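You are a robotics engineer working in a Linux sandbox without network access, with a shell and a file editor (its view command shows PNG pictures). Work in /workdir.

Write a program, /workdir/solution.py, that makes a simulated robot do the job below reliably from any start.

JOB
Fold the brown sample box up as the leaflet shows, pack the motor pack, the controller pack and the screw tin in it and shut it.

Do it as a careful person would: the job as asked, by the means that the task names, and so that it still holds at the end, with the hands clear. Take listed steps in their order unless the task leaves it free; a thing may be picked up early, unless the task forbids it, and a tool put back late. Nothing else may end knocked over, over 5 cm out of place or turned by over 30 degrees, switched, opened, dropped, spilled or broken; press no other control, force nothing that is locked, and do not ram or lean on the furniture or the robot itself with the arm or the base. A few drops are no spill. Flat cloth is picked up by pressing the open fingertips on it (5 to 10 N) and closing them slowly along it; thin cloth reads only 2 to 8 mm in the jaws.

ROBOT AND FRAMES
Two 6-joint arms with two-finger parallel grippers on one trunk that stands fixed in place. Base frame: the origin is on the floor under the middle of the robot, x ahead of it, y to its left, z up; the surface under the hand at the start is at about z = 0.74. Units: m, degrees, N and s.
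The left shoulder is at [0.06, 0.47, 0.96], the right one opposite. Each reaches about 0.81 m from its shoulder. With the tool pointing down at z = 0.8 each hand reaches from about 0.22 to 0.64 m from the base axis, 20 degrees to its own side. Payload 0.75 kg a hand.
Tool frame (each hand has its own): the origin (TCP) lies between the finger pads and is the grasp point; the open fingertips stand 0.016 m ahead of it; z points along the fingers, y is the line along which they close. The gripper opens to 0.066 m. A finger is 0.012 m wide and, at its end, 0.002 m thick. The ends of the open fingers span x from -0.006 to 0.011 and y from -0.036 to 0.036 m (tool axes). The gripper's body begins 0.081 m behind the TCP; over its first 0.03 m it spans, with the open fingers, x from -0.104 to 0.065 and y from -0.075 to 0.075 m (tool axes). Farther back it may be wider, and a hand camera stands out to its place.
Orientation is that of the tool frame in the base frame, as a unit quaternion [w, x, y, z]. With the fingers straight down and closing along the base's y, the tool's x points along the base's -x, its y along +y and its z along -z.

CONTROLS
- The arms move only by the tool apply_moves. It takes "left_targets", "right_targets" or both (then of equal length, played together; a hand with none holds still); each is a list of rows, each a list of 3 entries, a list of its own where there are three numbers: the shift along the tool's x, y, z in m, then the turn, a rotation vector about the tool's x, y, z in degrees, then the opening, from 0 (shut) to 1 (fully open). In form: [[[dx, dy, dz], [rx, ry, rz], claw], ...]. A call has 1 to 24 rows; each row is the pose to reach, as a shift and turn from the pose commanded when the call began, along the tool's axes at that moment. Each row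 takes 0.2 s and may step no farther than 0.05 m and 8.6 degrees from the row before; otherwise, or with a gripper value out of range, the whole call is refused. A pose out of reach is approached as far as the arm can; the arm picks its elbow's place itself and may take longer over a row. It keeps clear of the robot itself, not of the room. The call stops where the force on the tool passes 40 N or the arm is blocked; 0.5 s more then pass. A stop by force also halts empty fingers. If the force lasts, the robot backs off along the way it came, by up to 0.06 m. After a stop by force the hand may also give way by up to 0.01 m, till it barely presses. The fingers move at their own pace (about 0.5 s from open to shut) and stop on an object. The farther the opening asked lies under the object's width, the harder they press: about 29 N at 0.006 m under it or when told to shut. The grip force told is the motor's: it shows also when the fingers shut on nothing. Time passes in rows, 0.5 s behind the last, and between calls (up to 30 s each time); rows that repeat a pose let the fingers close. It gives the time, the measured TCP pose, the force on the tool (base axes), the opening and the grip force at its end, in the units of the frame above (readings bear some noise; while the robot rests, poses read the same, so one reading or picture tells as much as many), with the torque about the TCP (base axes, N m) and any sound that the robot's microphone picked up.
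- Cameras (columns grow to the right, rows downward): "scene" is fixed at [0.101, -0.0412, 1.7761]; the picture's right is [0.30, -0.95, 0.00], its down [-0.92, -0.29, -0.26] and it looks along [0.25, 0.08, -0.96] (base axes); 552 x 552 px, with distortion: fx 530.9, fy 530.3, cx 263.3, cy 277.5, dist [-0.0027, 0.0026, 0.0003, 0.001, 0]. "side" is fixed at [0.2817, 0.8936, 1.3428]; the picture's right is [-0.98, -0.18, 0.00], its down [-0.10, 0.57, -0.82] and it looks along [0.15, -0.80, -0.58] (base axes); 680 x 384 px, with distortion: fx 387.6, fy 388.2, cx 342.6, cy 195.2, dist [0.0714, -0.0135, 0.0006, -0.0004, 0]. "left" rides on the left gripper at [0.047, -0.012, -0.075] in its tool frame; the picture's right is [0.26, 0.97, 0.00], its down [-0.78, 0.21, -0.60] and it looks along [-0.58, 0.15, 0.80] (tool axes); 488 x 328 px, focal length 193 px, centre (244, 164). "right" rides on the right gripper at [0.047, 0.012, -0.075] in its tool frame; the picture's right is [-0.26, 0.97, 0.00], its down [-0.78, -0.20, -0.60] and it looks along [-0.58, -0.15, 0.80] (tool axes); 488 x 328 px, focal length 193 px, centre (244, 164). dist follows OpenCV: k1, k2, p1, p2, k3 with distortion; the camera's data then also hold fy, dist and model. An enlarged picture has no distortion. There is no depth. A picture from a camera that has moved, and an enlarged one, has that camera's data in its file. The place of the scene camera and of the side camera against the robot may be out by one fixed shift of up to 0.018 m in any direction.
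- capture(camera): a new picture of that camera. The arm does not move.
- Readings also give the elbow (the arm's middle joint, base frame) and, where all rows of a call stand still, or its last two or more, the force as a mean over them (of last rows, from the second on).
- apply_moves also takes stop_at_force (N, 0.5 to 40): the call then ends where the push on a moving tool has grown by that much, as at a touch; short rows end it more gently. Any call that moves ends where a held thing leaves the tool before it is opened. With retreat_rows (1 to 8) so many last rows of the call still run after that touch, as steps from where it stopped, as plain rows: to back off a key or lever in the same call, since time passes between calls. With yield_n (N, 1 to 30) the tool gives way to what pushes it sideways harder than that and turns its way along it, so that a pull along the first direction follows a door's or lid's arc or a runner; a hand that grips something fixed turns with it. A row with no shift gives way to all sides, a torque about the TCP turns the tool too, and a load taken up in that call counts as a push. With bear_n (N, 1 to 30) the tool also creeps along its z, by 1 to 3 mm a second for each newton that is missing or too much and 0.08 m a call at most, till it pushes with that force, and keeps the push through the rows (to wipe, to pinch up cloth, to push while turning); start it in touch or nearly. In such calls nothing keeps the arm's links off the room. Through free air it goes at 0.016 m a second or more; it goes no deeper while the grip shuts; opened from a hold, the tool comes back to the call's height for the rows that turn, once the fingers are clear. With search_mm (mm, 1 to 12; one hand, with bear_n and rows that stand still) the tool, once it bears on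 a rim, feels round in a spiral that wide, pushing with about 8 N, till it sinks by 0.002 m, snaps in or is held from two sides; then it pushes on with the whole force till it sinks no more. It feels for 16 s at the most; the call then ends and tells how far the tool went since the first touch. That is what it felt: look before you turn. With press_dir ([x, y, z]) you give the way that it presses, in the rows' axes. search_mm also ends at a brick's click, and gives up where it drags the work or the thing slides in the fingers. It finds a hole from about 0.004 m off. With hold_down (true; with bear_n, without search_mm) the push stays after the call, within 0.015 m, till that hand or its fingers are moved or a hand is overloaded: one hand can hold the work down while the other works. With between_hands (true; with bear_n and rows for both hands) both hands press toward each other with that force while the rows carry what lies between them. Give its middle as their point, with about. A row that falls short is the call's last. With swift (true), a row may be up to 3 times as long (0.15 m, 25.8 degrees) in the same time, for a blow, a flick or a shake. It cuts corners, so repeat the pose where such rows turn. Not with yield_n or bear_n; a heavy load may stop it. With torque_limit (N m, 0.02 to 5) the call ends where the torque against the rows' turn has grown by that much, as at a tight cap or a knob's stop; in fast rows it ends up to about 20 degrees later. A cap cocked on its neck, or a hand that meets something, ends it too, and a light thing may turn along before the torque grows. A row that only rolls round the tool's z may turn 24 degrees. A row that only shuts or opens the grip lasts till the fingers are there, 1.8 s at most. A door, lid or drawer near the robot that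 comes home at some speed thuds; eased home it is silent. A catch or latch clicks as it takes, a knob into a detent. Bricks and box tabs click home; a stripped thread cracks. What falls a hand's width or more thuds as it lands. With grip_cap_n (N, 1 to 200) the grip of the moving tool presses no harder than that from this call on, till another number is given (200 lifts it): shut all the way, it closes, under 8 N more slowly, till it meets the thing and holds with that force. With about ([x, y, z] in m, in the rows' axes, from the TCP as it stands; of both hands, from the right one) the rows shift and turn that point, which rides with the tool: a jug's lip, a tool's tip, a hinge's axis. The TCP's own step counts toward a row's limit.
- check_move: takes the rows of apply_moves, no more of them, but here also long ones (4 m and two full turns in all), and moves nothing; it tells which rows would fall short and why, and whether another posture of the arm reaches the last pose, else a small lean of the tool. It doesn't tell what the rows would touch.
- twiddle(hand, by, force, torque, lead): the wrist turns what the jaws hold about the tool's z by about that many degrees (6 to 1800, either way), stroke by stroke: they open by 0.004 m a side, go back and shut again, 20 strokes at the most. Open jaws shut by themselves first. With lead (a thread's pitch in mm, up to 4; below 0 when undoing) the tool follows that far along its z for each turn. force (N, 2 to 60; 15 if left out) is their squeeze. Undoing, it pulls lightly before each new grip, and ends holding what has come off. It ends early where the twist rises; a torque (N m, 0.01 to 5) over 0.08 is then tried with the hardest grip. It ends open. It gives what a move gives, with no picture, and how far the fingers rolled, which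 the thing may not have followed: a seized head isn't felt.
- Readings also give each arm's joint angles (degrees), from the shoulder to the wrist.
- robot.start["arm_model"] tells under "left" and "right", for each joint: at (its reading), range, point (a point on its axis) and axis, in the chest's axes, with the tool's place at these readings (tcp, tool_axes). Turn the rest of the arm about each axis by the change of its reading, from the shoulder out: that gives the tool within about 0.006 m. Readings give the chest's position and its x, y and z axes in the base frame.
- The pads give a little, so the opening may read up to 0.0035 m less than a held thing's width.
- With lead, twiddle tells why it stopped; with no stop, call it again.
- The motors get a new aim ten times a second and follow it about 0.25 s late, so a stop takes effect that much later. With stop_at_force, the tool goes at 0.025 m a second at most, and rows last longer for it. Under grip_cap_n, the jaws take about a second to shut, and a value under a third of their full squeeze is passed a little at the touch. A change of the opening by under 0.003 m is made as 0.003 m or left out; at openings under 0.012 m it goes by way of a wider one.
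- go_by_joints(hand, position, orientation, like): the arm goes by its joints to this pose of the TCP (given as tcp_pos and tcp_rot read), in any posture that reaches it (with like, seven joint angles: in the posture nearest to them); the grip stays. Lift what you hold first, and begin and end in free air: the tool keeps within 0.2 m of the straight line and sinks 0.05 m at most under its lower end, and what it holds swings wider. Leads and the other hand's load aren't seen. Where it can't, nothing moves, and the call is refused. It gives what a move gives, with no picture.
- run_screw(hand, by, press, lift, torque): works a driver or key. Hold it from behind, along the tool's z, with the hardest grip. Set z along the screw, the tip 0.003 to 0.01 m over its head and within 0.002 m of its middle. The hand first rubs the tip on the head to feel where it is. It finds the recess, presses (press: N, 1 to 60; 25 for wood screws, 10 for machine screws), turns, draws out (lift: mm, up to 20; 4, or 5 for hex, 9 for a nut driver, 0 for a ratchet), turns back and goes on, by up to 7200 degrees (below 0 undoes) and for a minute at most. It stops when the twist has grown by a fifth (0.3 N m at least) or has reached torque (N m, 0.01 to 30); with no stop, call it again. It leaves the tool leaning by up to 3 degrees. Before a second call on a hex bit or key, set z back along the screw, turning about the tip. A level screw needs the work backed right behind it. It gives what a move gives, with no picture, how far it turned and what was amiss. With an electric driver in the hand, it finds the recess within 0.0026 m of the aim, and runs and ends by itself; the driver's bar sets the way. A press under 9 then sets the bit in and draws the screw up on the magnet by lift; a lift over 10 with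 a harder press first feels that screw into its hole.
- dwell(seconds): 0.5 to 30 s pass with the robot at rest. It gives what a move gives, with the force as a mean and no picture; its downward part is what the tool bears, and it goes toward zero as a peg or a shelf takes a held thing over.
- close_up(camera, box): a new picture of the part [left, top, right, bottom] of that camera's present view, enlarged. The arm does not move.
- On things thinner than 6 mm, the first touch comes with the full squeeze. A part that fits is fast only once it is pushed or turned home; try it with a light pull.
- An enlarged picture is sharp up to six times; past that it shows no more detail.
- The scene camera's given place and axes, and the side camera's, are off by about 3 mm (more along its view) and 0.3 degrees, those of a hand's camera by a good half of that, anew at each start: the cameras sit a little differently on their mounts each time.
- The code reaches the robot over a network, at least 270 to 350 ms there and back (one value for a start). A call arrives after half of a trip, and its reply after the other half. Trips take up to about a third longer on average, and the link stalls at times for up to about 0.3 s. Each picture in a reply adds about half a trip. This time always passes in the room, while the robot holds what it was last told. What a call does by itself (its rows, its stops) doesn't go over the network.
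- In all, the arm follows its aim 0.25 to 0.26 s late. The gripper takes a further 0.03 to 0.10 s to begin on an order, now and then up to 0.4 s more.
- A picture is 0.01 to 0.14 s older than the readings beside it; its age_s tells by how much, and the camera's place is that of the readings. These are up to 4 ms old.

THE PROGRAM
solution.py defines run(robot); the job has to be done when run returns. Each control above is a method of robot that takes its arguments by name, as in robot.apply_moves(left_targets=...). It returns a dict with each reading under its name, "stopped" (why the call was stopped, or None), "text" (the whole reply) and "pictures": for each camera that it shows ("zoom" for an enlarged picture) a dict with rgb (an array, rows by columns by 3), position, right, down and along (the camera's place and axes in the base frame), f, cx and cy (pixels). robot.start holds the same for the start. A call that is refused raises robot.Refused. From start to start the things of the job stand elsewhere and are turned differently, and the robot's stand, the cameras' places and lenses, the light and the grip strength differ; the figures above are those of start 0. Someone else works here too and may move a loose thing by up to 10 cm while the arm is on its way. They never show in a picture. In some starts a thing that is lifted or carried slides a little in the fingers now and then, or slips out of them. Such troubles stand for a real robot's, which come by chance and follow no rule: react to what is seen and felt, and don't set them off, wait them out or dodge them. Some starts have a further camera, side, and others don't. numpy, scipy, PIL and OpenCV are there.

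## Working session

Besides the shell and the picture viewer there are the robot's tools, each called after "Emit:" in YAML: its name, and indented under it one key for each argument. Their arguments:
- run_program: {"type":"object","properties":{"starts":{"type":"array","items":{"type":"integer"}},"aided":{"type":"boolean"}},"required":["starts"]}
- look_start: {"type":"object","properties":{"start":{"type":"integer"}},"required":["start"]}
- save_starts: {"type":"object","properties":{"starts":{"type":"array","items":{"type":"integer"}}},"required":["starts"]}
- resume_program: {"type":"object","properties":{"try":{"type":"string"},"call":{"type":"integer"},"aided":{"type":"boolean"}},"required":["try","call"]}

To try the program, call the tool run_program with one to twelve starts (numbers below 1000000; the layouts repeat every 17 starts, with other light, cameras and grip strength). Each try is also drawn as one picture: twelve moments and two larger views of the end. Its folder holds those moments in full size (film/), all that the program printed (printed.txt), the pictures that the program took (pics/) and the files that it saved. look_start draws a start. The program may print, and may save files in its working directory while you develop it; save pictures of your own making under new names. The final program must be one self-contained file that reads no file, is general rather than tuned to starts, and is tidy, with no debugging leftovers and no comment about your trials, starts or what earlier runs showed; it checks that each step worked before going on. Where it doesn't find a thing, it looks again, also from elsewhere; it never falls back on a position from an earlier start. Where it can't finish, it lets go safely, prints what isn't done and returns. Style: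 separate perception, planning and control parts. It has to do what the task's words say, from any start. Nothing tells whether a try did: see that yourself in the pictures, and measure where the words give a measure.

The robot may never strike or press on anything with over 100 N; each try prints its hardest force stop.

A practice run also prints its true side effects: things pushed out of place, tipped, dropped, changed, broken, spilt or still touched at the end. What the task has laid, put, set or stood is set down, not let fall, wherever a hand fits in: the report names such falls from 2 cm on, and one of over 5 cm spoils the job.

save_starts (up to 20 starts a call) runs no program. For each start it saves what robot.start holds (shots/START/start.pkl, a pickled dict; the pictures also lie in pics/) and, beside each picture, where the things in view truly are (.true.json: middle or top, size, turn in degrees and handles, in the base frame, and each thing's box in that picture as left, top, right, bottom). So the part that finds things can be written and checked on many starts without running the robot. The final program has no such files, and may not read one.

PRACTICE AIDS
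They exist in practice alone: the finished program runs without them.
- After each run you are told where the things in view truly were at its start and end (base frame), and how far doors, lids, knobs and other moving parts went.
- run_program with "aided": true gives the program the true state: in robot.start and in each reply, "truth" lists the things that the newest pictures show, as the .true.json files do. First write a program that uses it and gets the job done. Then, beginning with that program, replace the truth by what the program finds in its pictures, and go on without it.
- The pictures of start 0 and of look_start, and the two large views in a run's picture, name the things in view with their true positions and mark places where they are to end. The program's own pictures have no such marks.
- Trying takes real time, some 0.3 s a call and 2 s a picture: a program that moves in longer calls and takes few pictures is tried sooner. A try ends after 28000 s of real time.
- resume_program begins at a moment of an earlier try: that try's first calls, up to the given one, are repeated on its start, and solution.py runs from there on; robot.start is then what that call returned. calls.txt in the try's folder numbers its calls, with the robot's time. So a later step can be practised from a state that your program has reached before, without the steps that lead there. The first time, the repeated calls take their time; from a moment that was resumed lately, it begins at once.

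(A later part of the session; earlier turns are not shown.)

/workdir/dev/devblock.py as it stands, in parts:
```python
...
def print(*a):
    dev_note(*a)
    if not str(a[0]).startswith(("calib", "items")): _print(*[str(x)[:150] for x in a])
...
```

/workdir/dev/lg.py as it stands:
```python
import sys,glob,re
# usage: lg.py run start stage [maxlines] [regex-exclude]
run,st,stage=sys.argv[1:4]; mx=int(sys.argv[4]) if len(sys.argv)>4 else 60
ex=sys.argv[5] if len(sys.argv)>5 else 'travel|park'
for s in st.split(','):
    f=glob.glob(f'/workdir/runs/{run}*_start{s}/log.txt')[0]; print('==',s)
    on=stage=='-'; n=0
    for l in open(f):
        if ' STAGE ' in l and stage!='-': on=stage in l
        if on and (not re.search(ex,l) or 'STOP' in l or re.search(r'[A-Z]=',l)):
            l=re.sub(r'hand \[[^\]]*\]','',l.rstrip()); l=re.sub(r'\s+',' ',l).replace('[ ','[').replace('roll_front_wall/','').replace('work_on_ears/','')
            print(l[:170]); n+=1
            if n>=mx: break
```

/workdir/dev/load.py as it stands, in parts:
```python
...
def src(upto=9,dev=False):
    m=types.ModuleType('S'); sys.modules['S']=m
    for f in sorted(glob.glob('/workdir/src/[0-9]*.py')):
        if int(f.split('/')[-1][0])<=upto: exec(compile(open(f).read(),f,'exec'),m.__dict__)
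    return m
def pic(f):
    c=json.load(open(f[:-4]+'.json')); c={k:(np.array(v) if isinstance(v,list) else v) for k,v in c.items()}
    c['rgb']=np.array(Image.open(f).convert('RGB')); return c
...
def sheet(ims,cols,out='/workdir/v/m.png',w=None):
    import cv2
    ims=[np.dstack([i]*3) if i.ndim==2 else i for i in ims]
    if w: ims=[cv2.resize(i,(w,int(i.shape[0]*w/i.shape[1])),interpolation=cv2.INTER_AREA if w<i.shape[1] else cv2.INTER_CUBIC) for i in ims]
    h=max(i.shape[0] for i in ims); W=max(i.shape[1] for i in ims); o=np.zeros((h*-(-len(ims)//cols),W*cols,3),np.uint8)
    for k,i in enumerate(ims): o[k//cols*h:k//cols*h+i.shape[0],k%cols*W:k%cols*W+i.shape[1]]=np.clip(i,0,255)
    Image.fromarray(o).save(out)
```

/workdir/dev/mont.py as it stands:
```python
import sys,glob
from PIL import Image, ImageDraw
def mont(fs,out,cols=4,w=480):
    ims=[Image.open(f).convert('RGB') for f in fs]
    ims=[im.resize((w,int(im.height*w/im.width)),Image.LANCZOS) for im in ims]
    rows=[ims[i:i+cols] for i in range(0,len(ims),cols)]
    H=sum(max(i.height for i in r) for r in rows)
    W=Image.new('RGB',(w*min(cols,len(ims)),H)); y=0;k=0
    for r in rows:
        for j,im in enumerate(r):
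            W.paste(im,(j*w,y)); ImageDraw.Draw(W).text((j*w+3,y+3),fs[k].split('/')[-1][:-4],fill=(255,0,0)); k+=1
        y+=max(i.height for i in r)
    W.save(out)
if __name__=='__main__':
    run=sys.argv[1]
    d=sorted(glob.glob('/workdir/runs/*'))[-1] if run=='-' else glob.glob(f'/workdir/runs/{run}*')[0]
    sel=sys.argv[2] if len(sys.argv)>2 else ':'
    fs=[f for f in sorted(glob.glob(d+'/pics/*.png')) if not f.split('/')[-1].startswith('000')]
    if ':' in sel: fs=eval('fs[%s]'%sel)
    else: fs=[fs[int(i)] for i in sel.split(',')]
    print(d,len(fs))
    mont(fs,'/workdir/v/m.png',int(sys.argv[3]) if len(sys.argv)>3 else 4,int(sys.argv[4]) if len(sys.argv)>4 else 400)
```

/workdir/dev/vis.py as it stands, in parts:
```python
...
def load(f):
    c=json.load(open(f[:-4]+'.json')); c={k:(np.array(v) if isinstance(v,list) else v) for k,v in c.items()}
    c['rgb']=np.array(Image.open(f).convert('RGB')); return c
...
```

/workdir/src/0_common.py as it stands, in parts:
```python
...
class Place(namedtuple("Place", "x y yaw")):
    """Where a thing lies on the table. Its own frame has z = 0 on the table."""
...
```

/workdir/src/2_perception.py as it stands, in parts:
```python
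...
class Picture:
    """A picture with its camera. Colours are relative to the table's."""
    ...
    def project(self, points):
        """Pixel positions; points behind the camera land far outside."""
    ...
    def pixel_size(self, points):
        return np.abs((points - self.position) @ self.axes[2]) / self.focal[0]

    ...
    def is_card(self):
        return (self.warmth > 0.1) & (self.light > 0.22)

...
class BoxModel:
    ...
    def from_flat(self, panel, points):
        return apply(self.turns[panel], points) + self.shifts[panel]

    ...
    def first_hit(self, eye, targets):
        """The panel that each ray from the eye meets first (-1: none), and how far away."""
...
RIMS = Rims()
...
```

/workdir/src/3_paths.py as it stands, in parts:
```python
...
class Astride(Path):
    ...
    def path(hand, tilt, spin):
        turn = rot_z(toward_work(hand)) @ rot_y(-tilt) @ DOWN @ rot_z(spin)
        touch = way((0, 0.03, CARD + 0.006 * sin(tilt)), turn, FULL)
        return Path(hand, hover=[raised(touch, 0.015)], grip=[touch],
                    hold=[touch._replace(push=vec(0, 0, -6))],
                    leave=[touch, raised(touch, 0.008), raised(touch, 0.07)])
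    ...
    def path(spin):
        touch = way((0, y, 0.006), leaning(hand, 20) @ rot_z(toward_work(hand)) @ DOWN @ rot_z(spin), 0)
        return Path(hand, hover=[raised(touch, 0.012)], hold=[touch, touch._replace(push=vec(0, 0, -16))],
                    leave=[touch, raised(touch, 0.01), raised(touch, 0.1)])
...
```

```bash
cd /workdir; python3 dev/lg.py 057 4 "near side" 200 | grep -E "LOOK|fold_up" | cut -c1-130 | head -24; python3 dev/lg.py 057 8 - 30 zzz| tail -9 | cut -c1-170;  python3 dev/lg.py 057 9 "far side" 300 | grep -E "reach|laid|ITEMS|attempt" | head -12| cut -c1-170
```

```text
120 LOOK [0.365 0.267 29.772] vs true [5.5 2.3] 0.8 tilt 0 358/370 []
127 LOOK [0.384 0.261 -23.895] vs true [5.7 2.3] 0.1 tilt 0 322/345 []
132 LOOK [0.383 0.261 -23.919] vs true [5.5 2.5] 0.1 tilt 0 422/431 []
135 fold_up/lift l lag [4 0 3] F [-1 0 0] op 48.3/0
139 LOOK [0.39 0.259 -23.258] vs true [5.8 1.8] 0.7 tilt 0 424/431 [('near side', 0, -0.0)]
142 fold_up/lift l lag [3 1 2] F [-2 1 2] op 46.4/0
146 LOOK [0.401 0.254 -22.119] vs true [5.9 2.1] -0.1 tilt 0 416/429 [('near side', 0, -0.0)]
149 fold_up/lift l lag [3 0 2] F [-3 1 0] op 48.5/0
153 LOOK [0.411 0.246 -19.693] vs true [5.7 1.9] 0.3 tilt 0 417/427 [('near side', 0, -0.0)]
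156 fold_up/lift l lag [2 2 3] F [-2 0 2] op 46.2/0
160 LOOK [0.416 0.245 -19.142] vs true [5.5 2.4] -0.1 tilt 0 427/434 [('near side', 0, -0.0)]
163 fold_up/lift l lag [2 1 1] F [-3 1 0] op 48.3/0
167 LOOK [0.426 0.237 -16.268] vs true [5.6 2.8] 0.7 tilt 0 424/429 [('near side', 0, -0.0)]
170 fold_up/lift l lag [3 2 2] F [-4 1 1] op 48.5/0
174 LOOK [0.438 0.229 -13.092] vs true [5.9 2.7] -0.1 tilt 0 422/430 [('near side', 0, -0.0)]
177 fold_up/lift l lag [2 2 2] F [-4 1 8] op 48.3/1
181 LOOK [0.446 0.229 -12.037] vs true [5.4 2.9] -0.0 tilt 0 418/425 [('near side', 0, -0.0)]
184 LOOK [0.446 0.229 -12.046] vs true [5.5 2.8] -0.0 tilt 0 349/356 []
189 LOOK [0.447 0.229 -12.081] vs true [5.6 2.9] -0.1 tilt 0 344/350 []
195 LOOK [0.439 0.221 -5.603] vs true [5.5 2.9] 0.4 tilt 0 329/339 []
200 LOOK [0.439 0.221 -5.613] vs true [5.4 3.1] 0.4 tilt 0 414/418 []
203 fold_up/lift l lag [-1 0 0] F [-2 1 28] op 59.7/7
204 fold_up/lift l lag [-2 0 -1] F [-10 7 28] op 54.5/6 NS=36
205 fold_up/lift l lag [-1 0 -1] F [-12 6 31] op 52.4/6 NS=52
36 items [('con', 0.48), ('con', 0.35), ('con', 0.44), ('con', 0.37)]
37 items [('con', 0.48), ('con', 0.41), ('con', 0.22), ('con', 0.25)]
37 items [('con', 0.42), ('con', 0.28), ('con', 0.34), ('con', 0.35)]
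38 travel/travel r lag [0 0 -1] F [-2 -4 -2] op 65.9/0
39 items [('con', 0.29), ('con', 0.48), ('con', 0.27), ('con', 0.28)]
39 items [('con', 0.44), ('con', 0.29), ('con', 0.48), ('con', 0.27)]
40 travel/travel r lag [1 -2 -2] F [-4 -2 -1] op 65.9/0
41 items [('con', 0.31), ('con', 0.26), ('con', 0.39), ('con', 0.28)]
41 items [('con', 0.31), ('con', 0.26), ('con', 0.39), ('con', 0.28)]
39 reach motor pack 0.9123 [-0.001 -0.001 -1. ]
46 laid motor pack 0.9286 [-0.003 -0.001 -1. ]
49 reach screw tin 0.4176 [0.0005 -0.0075 0. ]
52 ITEMS [('scr', array([0.387, -0.086, 0. ]), array([2., 3.])), ('con', array([0.534, -0.238, -76. ]), array([6., 3.])), ('mot', array([0.457, -0.331, -32.5 ]), array([5
55 reach screw tin 0.4014 [-0.0005 -0.009 0. ]
58 ITEMS [('scr', array([0.387, -0.086, 0. ]), array([2., 3.])), ('con', array([0.534, -0.238, -76. ]), array([6., 3.])), ('mot', array([0.457, -0.331, -32.5 ]), array([5
61 reach screw tin 0.4118 [0.0015 -0.009 0. ]
64 ITEMS [('scr', array([0.387, -0.086, 0. ]), array([2., 3.])), ('con', array([0.534, -0.238, -76. ]), array([6., 3.])), ('mot', array([0.457, -0.331, -32.5 ]), array([5
67 reach screw tin 0.4014 [0. -0.0085 0. ]
70 ITEMS [('scr', array([0.387, -0.086, 0. ]), array([2., 3.])), ('con', array([0.534, -0.238, -76. ]), array([6., 3.])), ('mot', array([0.457, -0.331, -32.5 ]), array([5
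73 reach screw tin 0.3916 [0.0005 -0.008 0. ]
76 ITEMS [('scr', array([0.387, -0.086, 0. ]), array([2., 3.])), ('con', array([0.534, -0.238, -76. ]), array([6., 3.])), ('mot', array([0.457, -0.331, -32.5 ]), array([5
```

```bash
cd /workdir; grep -h "held thing" runs/057_start2/log.txt | head -1; grep -h "force on the tool" runs/057_start2/log.txt | head -1;  python3 dev/lg.py 057 4 "near side" 200 | sed -n 4,18p | cut -c1-130; python3 - <<'EOF'
import sys,glob; sys.path.insert(0,'dev')
from mont import mont
def near(s,kind,k): return sorted(glob.glob(f'/workdir/runs/057_start{s}/pics/*{kind}.png'))[k]
fs=sorted(glob.glob('/workdir/runs/057_start9/pics/*right.png')); print([f[-13:-10] for f in fs[:14]])
f4=sorted(glob.glob('/workdir/runs/057_start4/pics/1[45]*.png'))
mont([fs[10],fs[8],near(8,'right',-2),near(8,'right',-1),f4[2],f4[3]],'/workdir/v/m.png',3,488)
EOF
```

```text
131 fold_up/turn l lag [0 0 0] F [0 0 3] op 13.3/1 NS=134 STOP stopped in row 14 (left hand): the held thing left the tool; the commanded pose is now the measured one
102 fold_up/lift l lag [0 0 0] F [ 0 -1  0] op 64.4/1  STOP stopped in row 2 (left hand): the force on the tool passed its limit at 43 N (the readings are from after the stop); the commanded pose is now the measured one
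109 shift_one/carry r lag [-1 2 -1] F [0 0 2] op 63.8/0
110 shift_one/carry r lag [-1 1 -3] F [1 1 6] op 40.9/12
111 shift_one/carry r lag [3 0 -2] F [2 3 -2] op 40.9/12
112 shift_one/carry r lag [1 -3 -2] F [1 0 8] op 40.9/12
112 carried screw tin 0.0409 True 0.0409
113 shift_one/carry r lag [1 -4 -3] F [-1 -1 4] op 54.0/0
114 shift_one/carry r lag [4 0 0] F [0 1 -2] op 54.0/0
115 laid screw tin 0.5082 [0.0035 -0.0045 0. ]
120 LOOK [0.365 0.267 29.772] vs true [5.5 2.3] 0.8 tilt 0 358/370 []
121 pinch/grip l lag [3 1 4] F [4 -2 -1] op 11.8/0
122 pinch/shut l lag [1 0 4] F [1 0 0] op 2.3/15 FS=90
123 make_room/move_box l lag [4 2 3] F [-3 3 4] op 2.3/15
124 make_room/move_box l lag [4 2 3] F [-4 2 3] op 2.3/15
125 move_box/leave l lag [2 1 1] F [0 0 -2] op 30.2/0 FS=75
127 LOOK [0.384 0.261 -23.895] vs true [5.7 2.3] 0.1 tilt 0 322/345 []
['000', '026', '029', '031', '034', '037', '039', '042', '051', '060', '064', '072', '079', '086']
```

View /workdir/v/m.png

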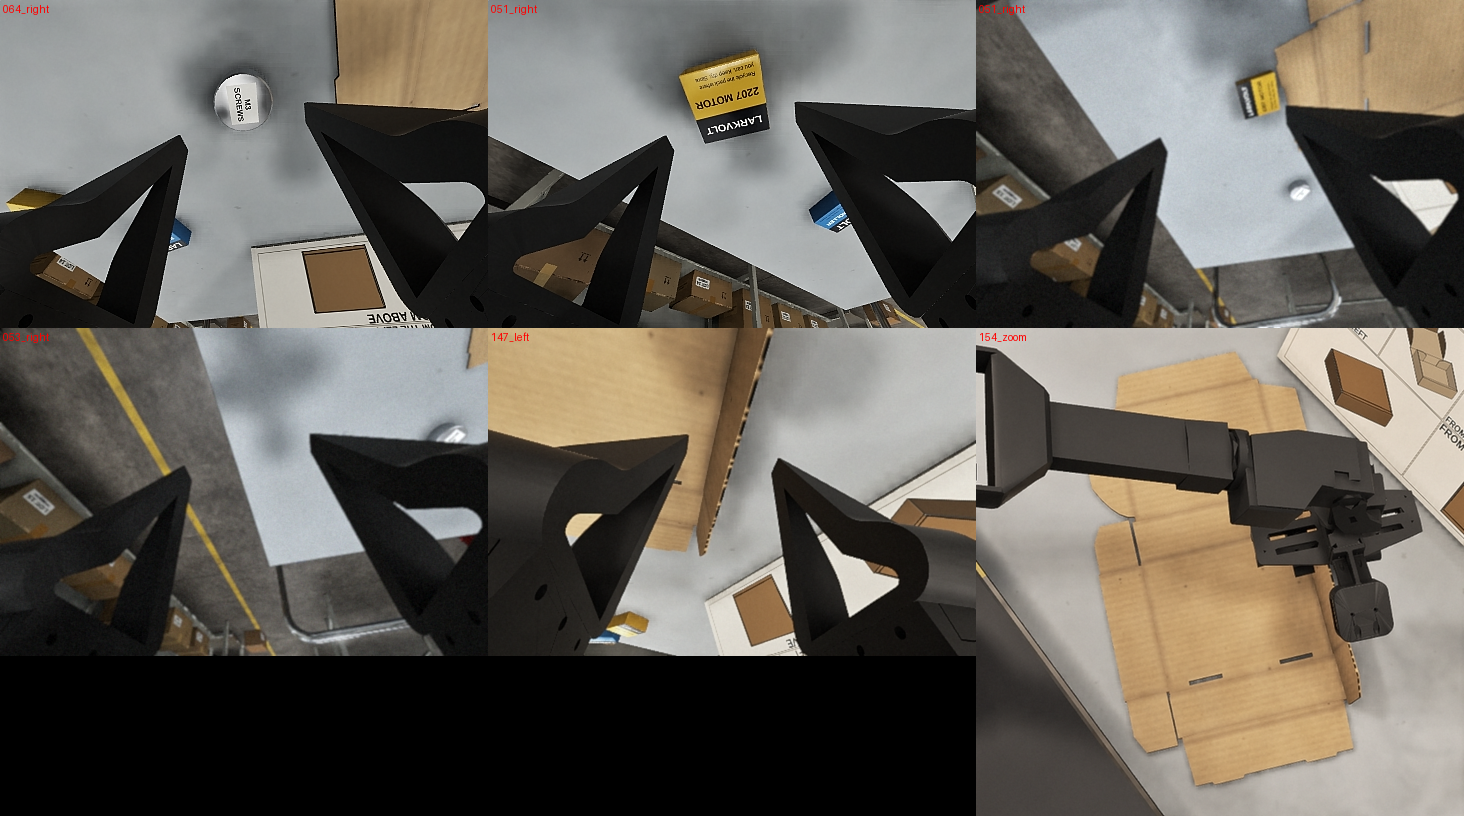

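```bash
cd /workdir; grep -E "^(12[89]|13[0-6]) " runs/057_start4/log.txt | cut -c1-200; python3 dev/lg.py 057 0,9 "STAGE lid" 32 | cut -c1-150
```

```text
128 travel/travel l lag [2 0 2] F [ 4 -2 -1] op 51.1/0 
129 travel/travel l lag [ 0 -1  1] F [ 2 -1 -1] op 65.9/0 
130 travel/travel l lag [1 0 2] F [ 0 -1  1] op 65.9/0 
132 LOOK [  0.383   0.261 -23.919] vs true [5.5 2.5] 0.1 tilt 0 422/431 hand [ 0.4  0.1 -0.4 -1.1  4.7 -0.7] []
133 lift/stand l lag [0 1 0] F [0 0 0] op 65.9/0 
134 lift/stand l lag [1 1 0] F [ 0  4 40] op 65.9/0 
135 fold_up/lift l lag [4 0 3] F [-1  0  0] op 48.3/0 
136 lift/release l lag [15 -5 11] F [-2  2  2] op 65.9/0 
== 0
475 STAGE lid clock 1017.5 real 1751 cpu 21
479 LOOK [0.391 -0.02 2.651] vs true [2.5 1.6] -0.3 tilt 0 211/237 []
480 pinch/grip r lag [0 -3 -1] F [-1 -2 1] op 17.8/0
481 pinch/shut r lag [0 -3 -1] F [-2 -2 3] op 8.5/19
482 raise_lid/hold r lag [0 -3 -1] F [0 -2 12] op 8.5/18
486 LOOK [0.39 -0.022 2.458] vs true [3.1 1.7] -0.5 tilt 0 296/344 []
487 approach/hover l lag [1 1 -1] F [-3 1 1] op 23.7/0
488 pinch/grip l lag [0 3 0] F [-2 0 3] op 11.5/0
489 pinch/shut l lag [0 2 1] F [-3 1 5] op 2.2/16 flap=46
490 raise_lid/swing+leave l lag [1 4 -1] F [-4 4 -2] op 2.2/15 lid=58 flap=30
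491 raise_lid/swing+leave l lag [1 2 1] F [-4 5 -2] op 20.4/0 BW=8 flap=43
492 raise_lid/leave r lag [0 -1 0] F [0 0 -2] op 29.6/0
497 LOOK [0.389 0.05 2.069] vs true [0.8 72.9] 0.1 tilt 0 119/278 [('back wall', 8, 8.1), ('lid', 58, 57.8), ('flap', 43, 42.6)]
497 lid, attempt 1: the box is not to be seen as it should be
498 clear_hands/withdraw r lag [1 -2 1] F [0 0 -3] op 45.5/0
502 LOOK [0.391 -0.022 2.062] vs true [2.8 1. ] 0.1 tilt 0 153/273 []
506 LOOK [0.391 -0.022 2.258] vs true [2.8 1.2] 0.3 tilt 0 289/319 []
507 shut/stop r lag [2 0 1] F [-2 -1 2] op 0.0/22
510 approach/hover l lag [-2 0 -1] F [-2 -1 3] op 39.2/0
511 shut/up l lag [2 2 1] F [-2 2 0] op 39.2/0 lid=51
512 shut/up l lag [2 3 0] F [-1 2 1] op 39.2/0 BW=34 lid=55
513 shut/wall l lag [21 7 32] F [-11 23 27] op 36.3/0 | r lag [18 -12 -1] F [0 -12 3] op 0.0/23 BW=39 lid=77 FBE=102 NBE=104
514 shut/wings l lag [8 4 4] F [-2 7 5] op 59.6/1 | r lag [9 -3 0] F [-1 -6 1] op 0.0/22 BW=28 lid=125 FBE=171 fw_=110 nw_=109
515 shut/slack l lag [7 4 3] F [0 4 5] op 59.2/0 | r lag [9 -3 0] F [-1 -4 1] op 0.0/22 fw_=108 nw_=106
516 shut/None r lag [1 1 0] F [-3 -2 2] op 0.0/22 BW=26 NBE=171
518 LOOK [0.396 -0.027 2.472] vs true [2.2 2.3] 0.5 tilt 0 270/288 [('lid', 127, 126.7)]
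519 shut/meet l lag [2 2 1] F [-3 5 5] op 59.2/0 | r lag [0 1 0] F [-3 -2 2] op 0.0/22 BW=22
520 shut/bend l lag [-2 -4 2] F [-2 3 2] op 59.2/0 | r lag [-3 8 4] F [-2 -2 1] op 0.0/23 fw_=106
521 shut/enter l lag [-2 -5 5] F [-3 3 3] op 59.6/0 | r lag [-2 9 4] F [1 0 1] op 0.0/22 BW=24 flap=45
522 shut/lower l lag [-2 -6 6] F [-2 1 8] op 57.3/3 | r lag [3 2 1] F [3 2 -2] op 0.0/22 BW=27 lid=127
523 shut/None r lag [1 1 2] F [-3 -4 0] op 0.0/22
524 shut/home l lag [-2 -6 8] F [-3 3 5] op 57.0/1 | r lag [0 -1 -1] F [0 0 3] op 0.0/23 BW=31 flap=76
== 9
530 STAGE lid clock 1179.7 real 1868 cpu 31
534 LOOK [0.376 -0.017 -4.374] vs true [1. 1.5] 0.6 tilt 0 203/223 []
535 approach/hover r lag [0 1 0] F [5 3 -2] op 29.8/0
536 pinch/grip r lag [-1 1 0] F [0 1 1] op 17.7/0
537 pinch/shut r lag [-1 0 -1] F [-1 -1 3] op 8.7/17
538 raise_lid/hold r lag [-1 0 -1] F [0 -1 11] op 8.7/17
542 LOOK [0.376 -0.018 -4.492] vs true [0.9 1.4] 0.5 tilt 0 244/276 []
543 pinch/grip l lag [3 0 1] F [-1 0 2] op 11.8/0
544 pinch/shut l lag [3 1 1] F [-1 1 1] op 2.2/14
544 lid, attempt 1: a pose is out of the arm's reach
545 clear_hands/withdraw r lag [-2 1 0] F [0 -1 -3] op 24.2/0
546 clear_hands/withdraw l lag [2 2 1] F [0 0 -3] op 18.3/0
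549 LOOK [0.376 -0.019 -4.476] vs true [1.5 1.4] 0.5 tilt 0 252/272 []
553 LOOK [0.375 -0.019 -4.501] vs true [1.5 1.2] 0.5 tilt 0 214/233 []
554 pinch/grip r lag [-1 1 0] F [1 2 1] op 17.7/0
555 pinch/shut r lag [-1 1 -1] F [0 1 5] op 8.4/21
556 raise_lid/hold r lag [-1 1 -1] F [1 3 13] op 8.4/22
560 LOOK [0.375 -0.018 -4.486] vs true [1.4 1.7] 0.5 tilt 0 244/274 []
561 pinch/grip l lag [1 0 0] F [-1 -1 2] op 12.1/0
562 pinch/shut l lag [2 1 0] F [-2 1 2] op 2.2/14
563 raise_lid/swing+leave l lag [0 2 -1] F [-2 6 -1] op 2.2/14 lid=56 flap=29
564 raise_lid/swing+leave l lag [-2 0 1] F [-3 5 -1] op 20.1/0 WT=81 BW=15 flap=42
565 raise_lid/leave r lag [-1 -1 0] F [-1 -1 -2] op 30.4/0
570 LOOK [0.382 0.058 -5.075] vs true [8. 77.6] -0.1 tilt 0 109/286 [('back wall', 15, 14.9), ('lid', 56, 56.1), ('flap', 42, 42.3)]
570 lid, attempt 2: the box is not to be seen as it should be
571 clear_hands/withdraw r lag [-1 0 -1] F [0 0 -2] op 46.5/0
575 LOOK [0.376 -0.019 -4.888] vs true [1.7 1.2] 0.1 tilt 0 155/303 []
579 LOOK [0.375 -0.018 -4.299] vs true [1.5 1.6] 0.7 tilt 0 237/268 []
580 shut/stop r lag [2 -1 0] F [-3 -2 1] op 0.0/25
583 approach/hover l lag [-2 0 -1] F [2 0 -4] op 39.1/0
584 shut/up l lag [2 2 1] F [0 2 -2] op 39.1/0 BW=43 lid=43
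585 shut/wall l lag [2 -9 19] F [-2 3 13] op 37.2/0 | r lag [4 1 0] F [-1 -4 0] op 0.0/24 BW=84 lid=66 NBE=89
```

```bash
cd /workdir; python3 - <<'EOF'
import sys,glob,pickle; sys.path.insert(0,'dev')
from mont import mont
out=[]
for s,n in((0,497),(9,570)):
    L=[l for l in pickle.load(open(f'runs/057_start{s}/looks.pkl','rb')) if l['n']==n][0]
    fs=[f for f in sorted(glob.glob(f'runs/057_start{s}/pics/*.png')) if '/000_' not in f]
    out+=fs[L['pics']-4:L['pics']-2]+[fs[L['pics']+3]]
mont(out,'/workdir/v/m.png',3,440)
EOF
sed -n '489,492p' runs/057_start0/calls.txt
```

```text
489 1041.9 s apply_moves
490 1047.6 s apply_moves
491 1053.2 s apply_moves
492 1056.1 s apply_moves
```

View /workdir/v/m.png

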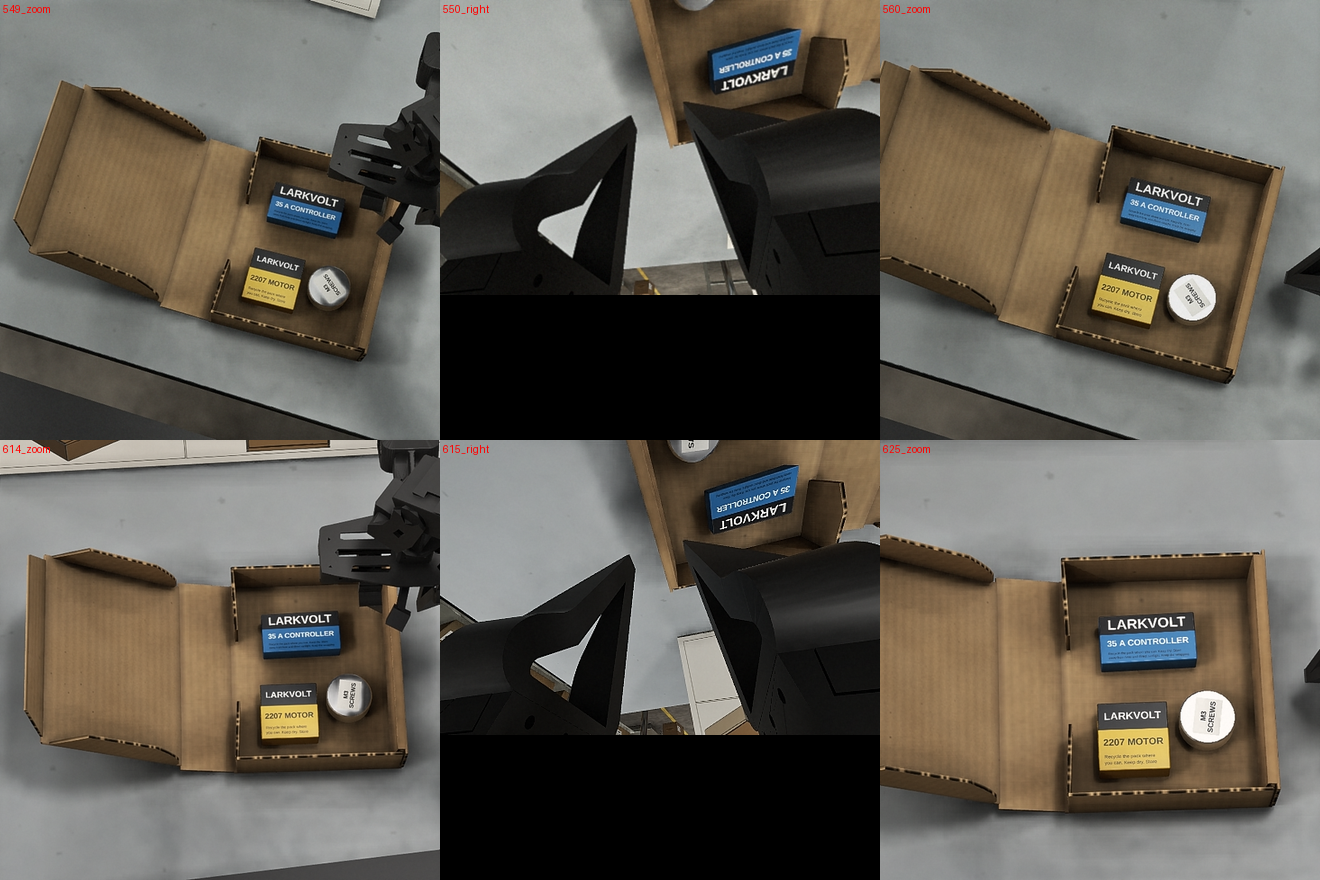

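```bash
cd /workdir; cat > dev/looks.py <<'EOF'
import sys,glob,pickle,re; sys.path.insert(0,'/workdir/dev')
from load import *
def looks(S,run,s):
    d=glob.glob(f'/workdir/runs/{run}*_start{s}')[0]
    fs=[f for f in sorted(glob.glob(d+'/pics/*.png')) if '/000_' not in f]
    js=None
    for L in pickle.load(open(d+'/looks.pkl','rb')):
        L['run'],L['s']=run,s
        def views(L=L):
            out=[]; cand=fs[max(0,L['pics']-4):L['pics']][::-1]
            for k,(pos,axes,white,focal,centre) in enumerate(L['cams']):
                f=[f for f in cand if ('zoom' in f)==(k==0) and 'scene' not in f][0]
                p=S.Picture(pic(f),white); p.position,p.axes=pos,axes; p.file=f
                out.append((p,0.0002,0.0002) if k==0 else (p,0.003,0.012))
            return out
        L['views']=views
        yield L
def draw(S,p,model,col=(255,0,0),base=None):
    import cv2
    im=np.clip(p.colour*170,0,255).astype(np.uint8).copy() if base is None else base
    pts=model.from_flat(S.RIMS.panel,S.RIMS.point); hit,far=model.first_hit(p.position,pts)
    vis=far>np.linalg.norm(pts-p.position,axis=1)-0.004
    for q in p.project(pts[vis]): cv2.circle(im,(int(q[0]),int(q[1])),1,col,-1)
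    return im
EOF
python3 - <<'EOF'
import sys; sys.path.insert(0,'/workdir/dev')
from looks import *
import cv2
S=src(2)
ims=[]
Ls=[L for L in looks(S,'057',9) if L['creases']]
print([(L['n'],L['creases'][0]) for L in Ls])
for k in (7,12,16):
  for p,_,_ in Ls[k]['views']():
    px=p.pixel_size(S.Place(*Ls[k]['place']).origin+[0,0,.04]); n=max(5,int(0.006/px)|1); print(p.size,px,n)
    cl=cv2.morphologyEx(p.light,cv2.MORPH_CLOSE,cv2.getStructuringElement(cv2.MORPH_ELLIPSE,(n,n)))
    warm=cv2.dilate(p.is_card().astype(np.uint8),np.ones((n,n),np.uint8))
    ims+=[(1-p.light/np.maximum(cl,.05))*warm*600]
sheet(ims[::2]+ims[1::2],3,w=480)
EOF
```

```text
[(205, 'far side'), (212, 'far side'), (220, 'far side'), (245, 'near side'), (252, 'near side'), (260, 'near side'), (275, 'far back ear'), (284, 'near back ear'), (312, 'far front ear'), (322, 'near front ear'), (338, 'inner wall'), (363, 'front wall'), (415, 'far back ear'), (423, 'near back ear'), (439, 'near wing'), (447, 'near wing'), (461, 'far wing'), (469, 'far wing'), (476, 'far wing'), (489, 'flap'), (496, 'flap'), (570, 'back wall'), (590, 'lid'), (601, 'lid')]
[552. 552.] 0.0010058140250363576 5
[488. 328.] 0.0006967920723158247 9
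[552. 552.] 0.0008129222514527292 7
[488. 328.] 0.0008550423130117862 7
[552. 552.] 0.0008093191267347351 7
[488. 328.] 0.0009302478267914941 7
```

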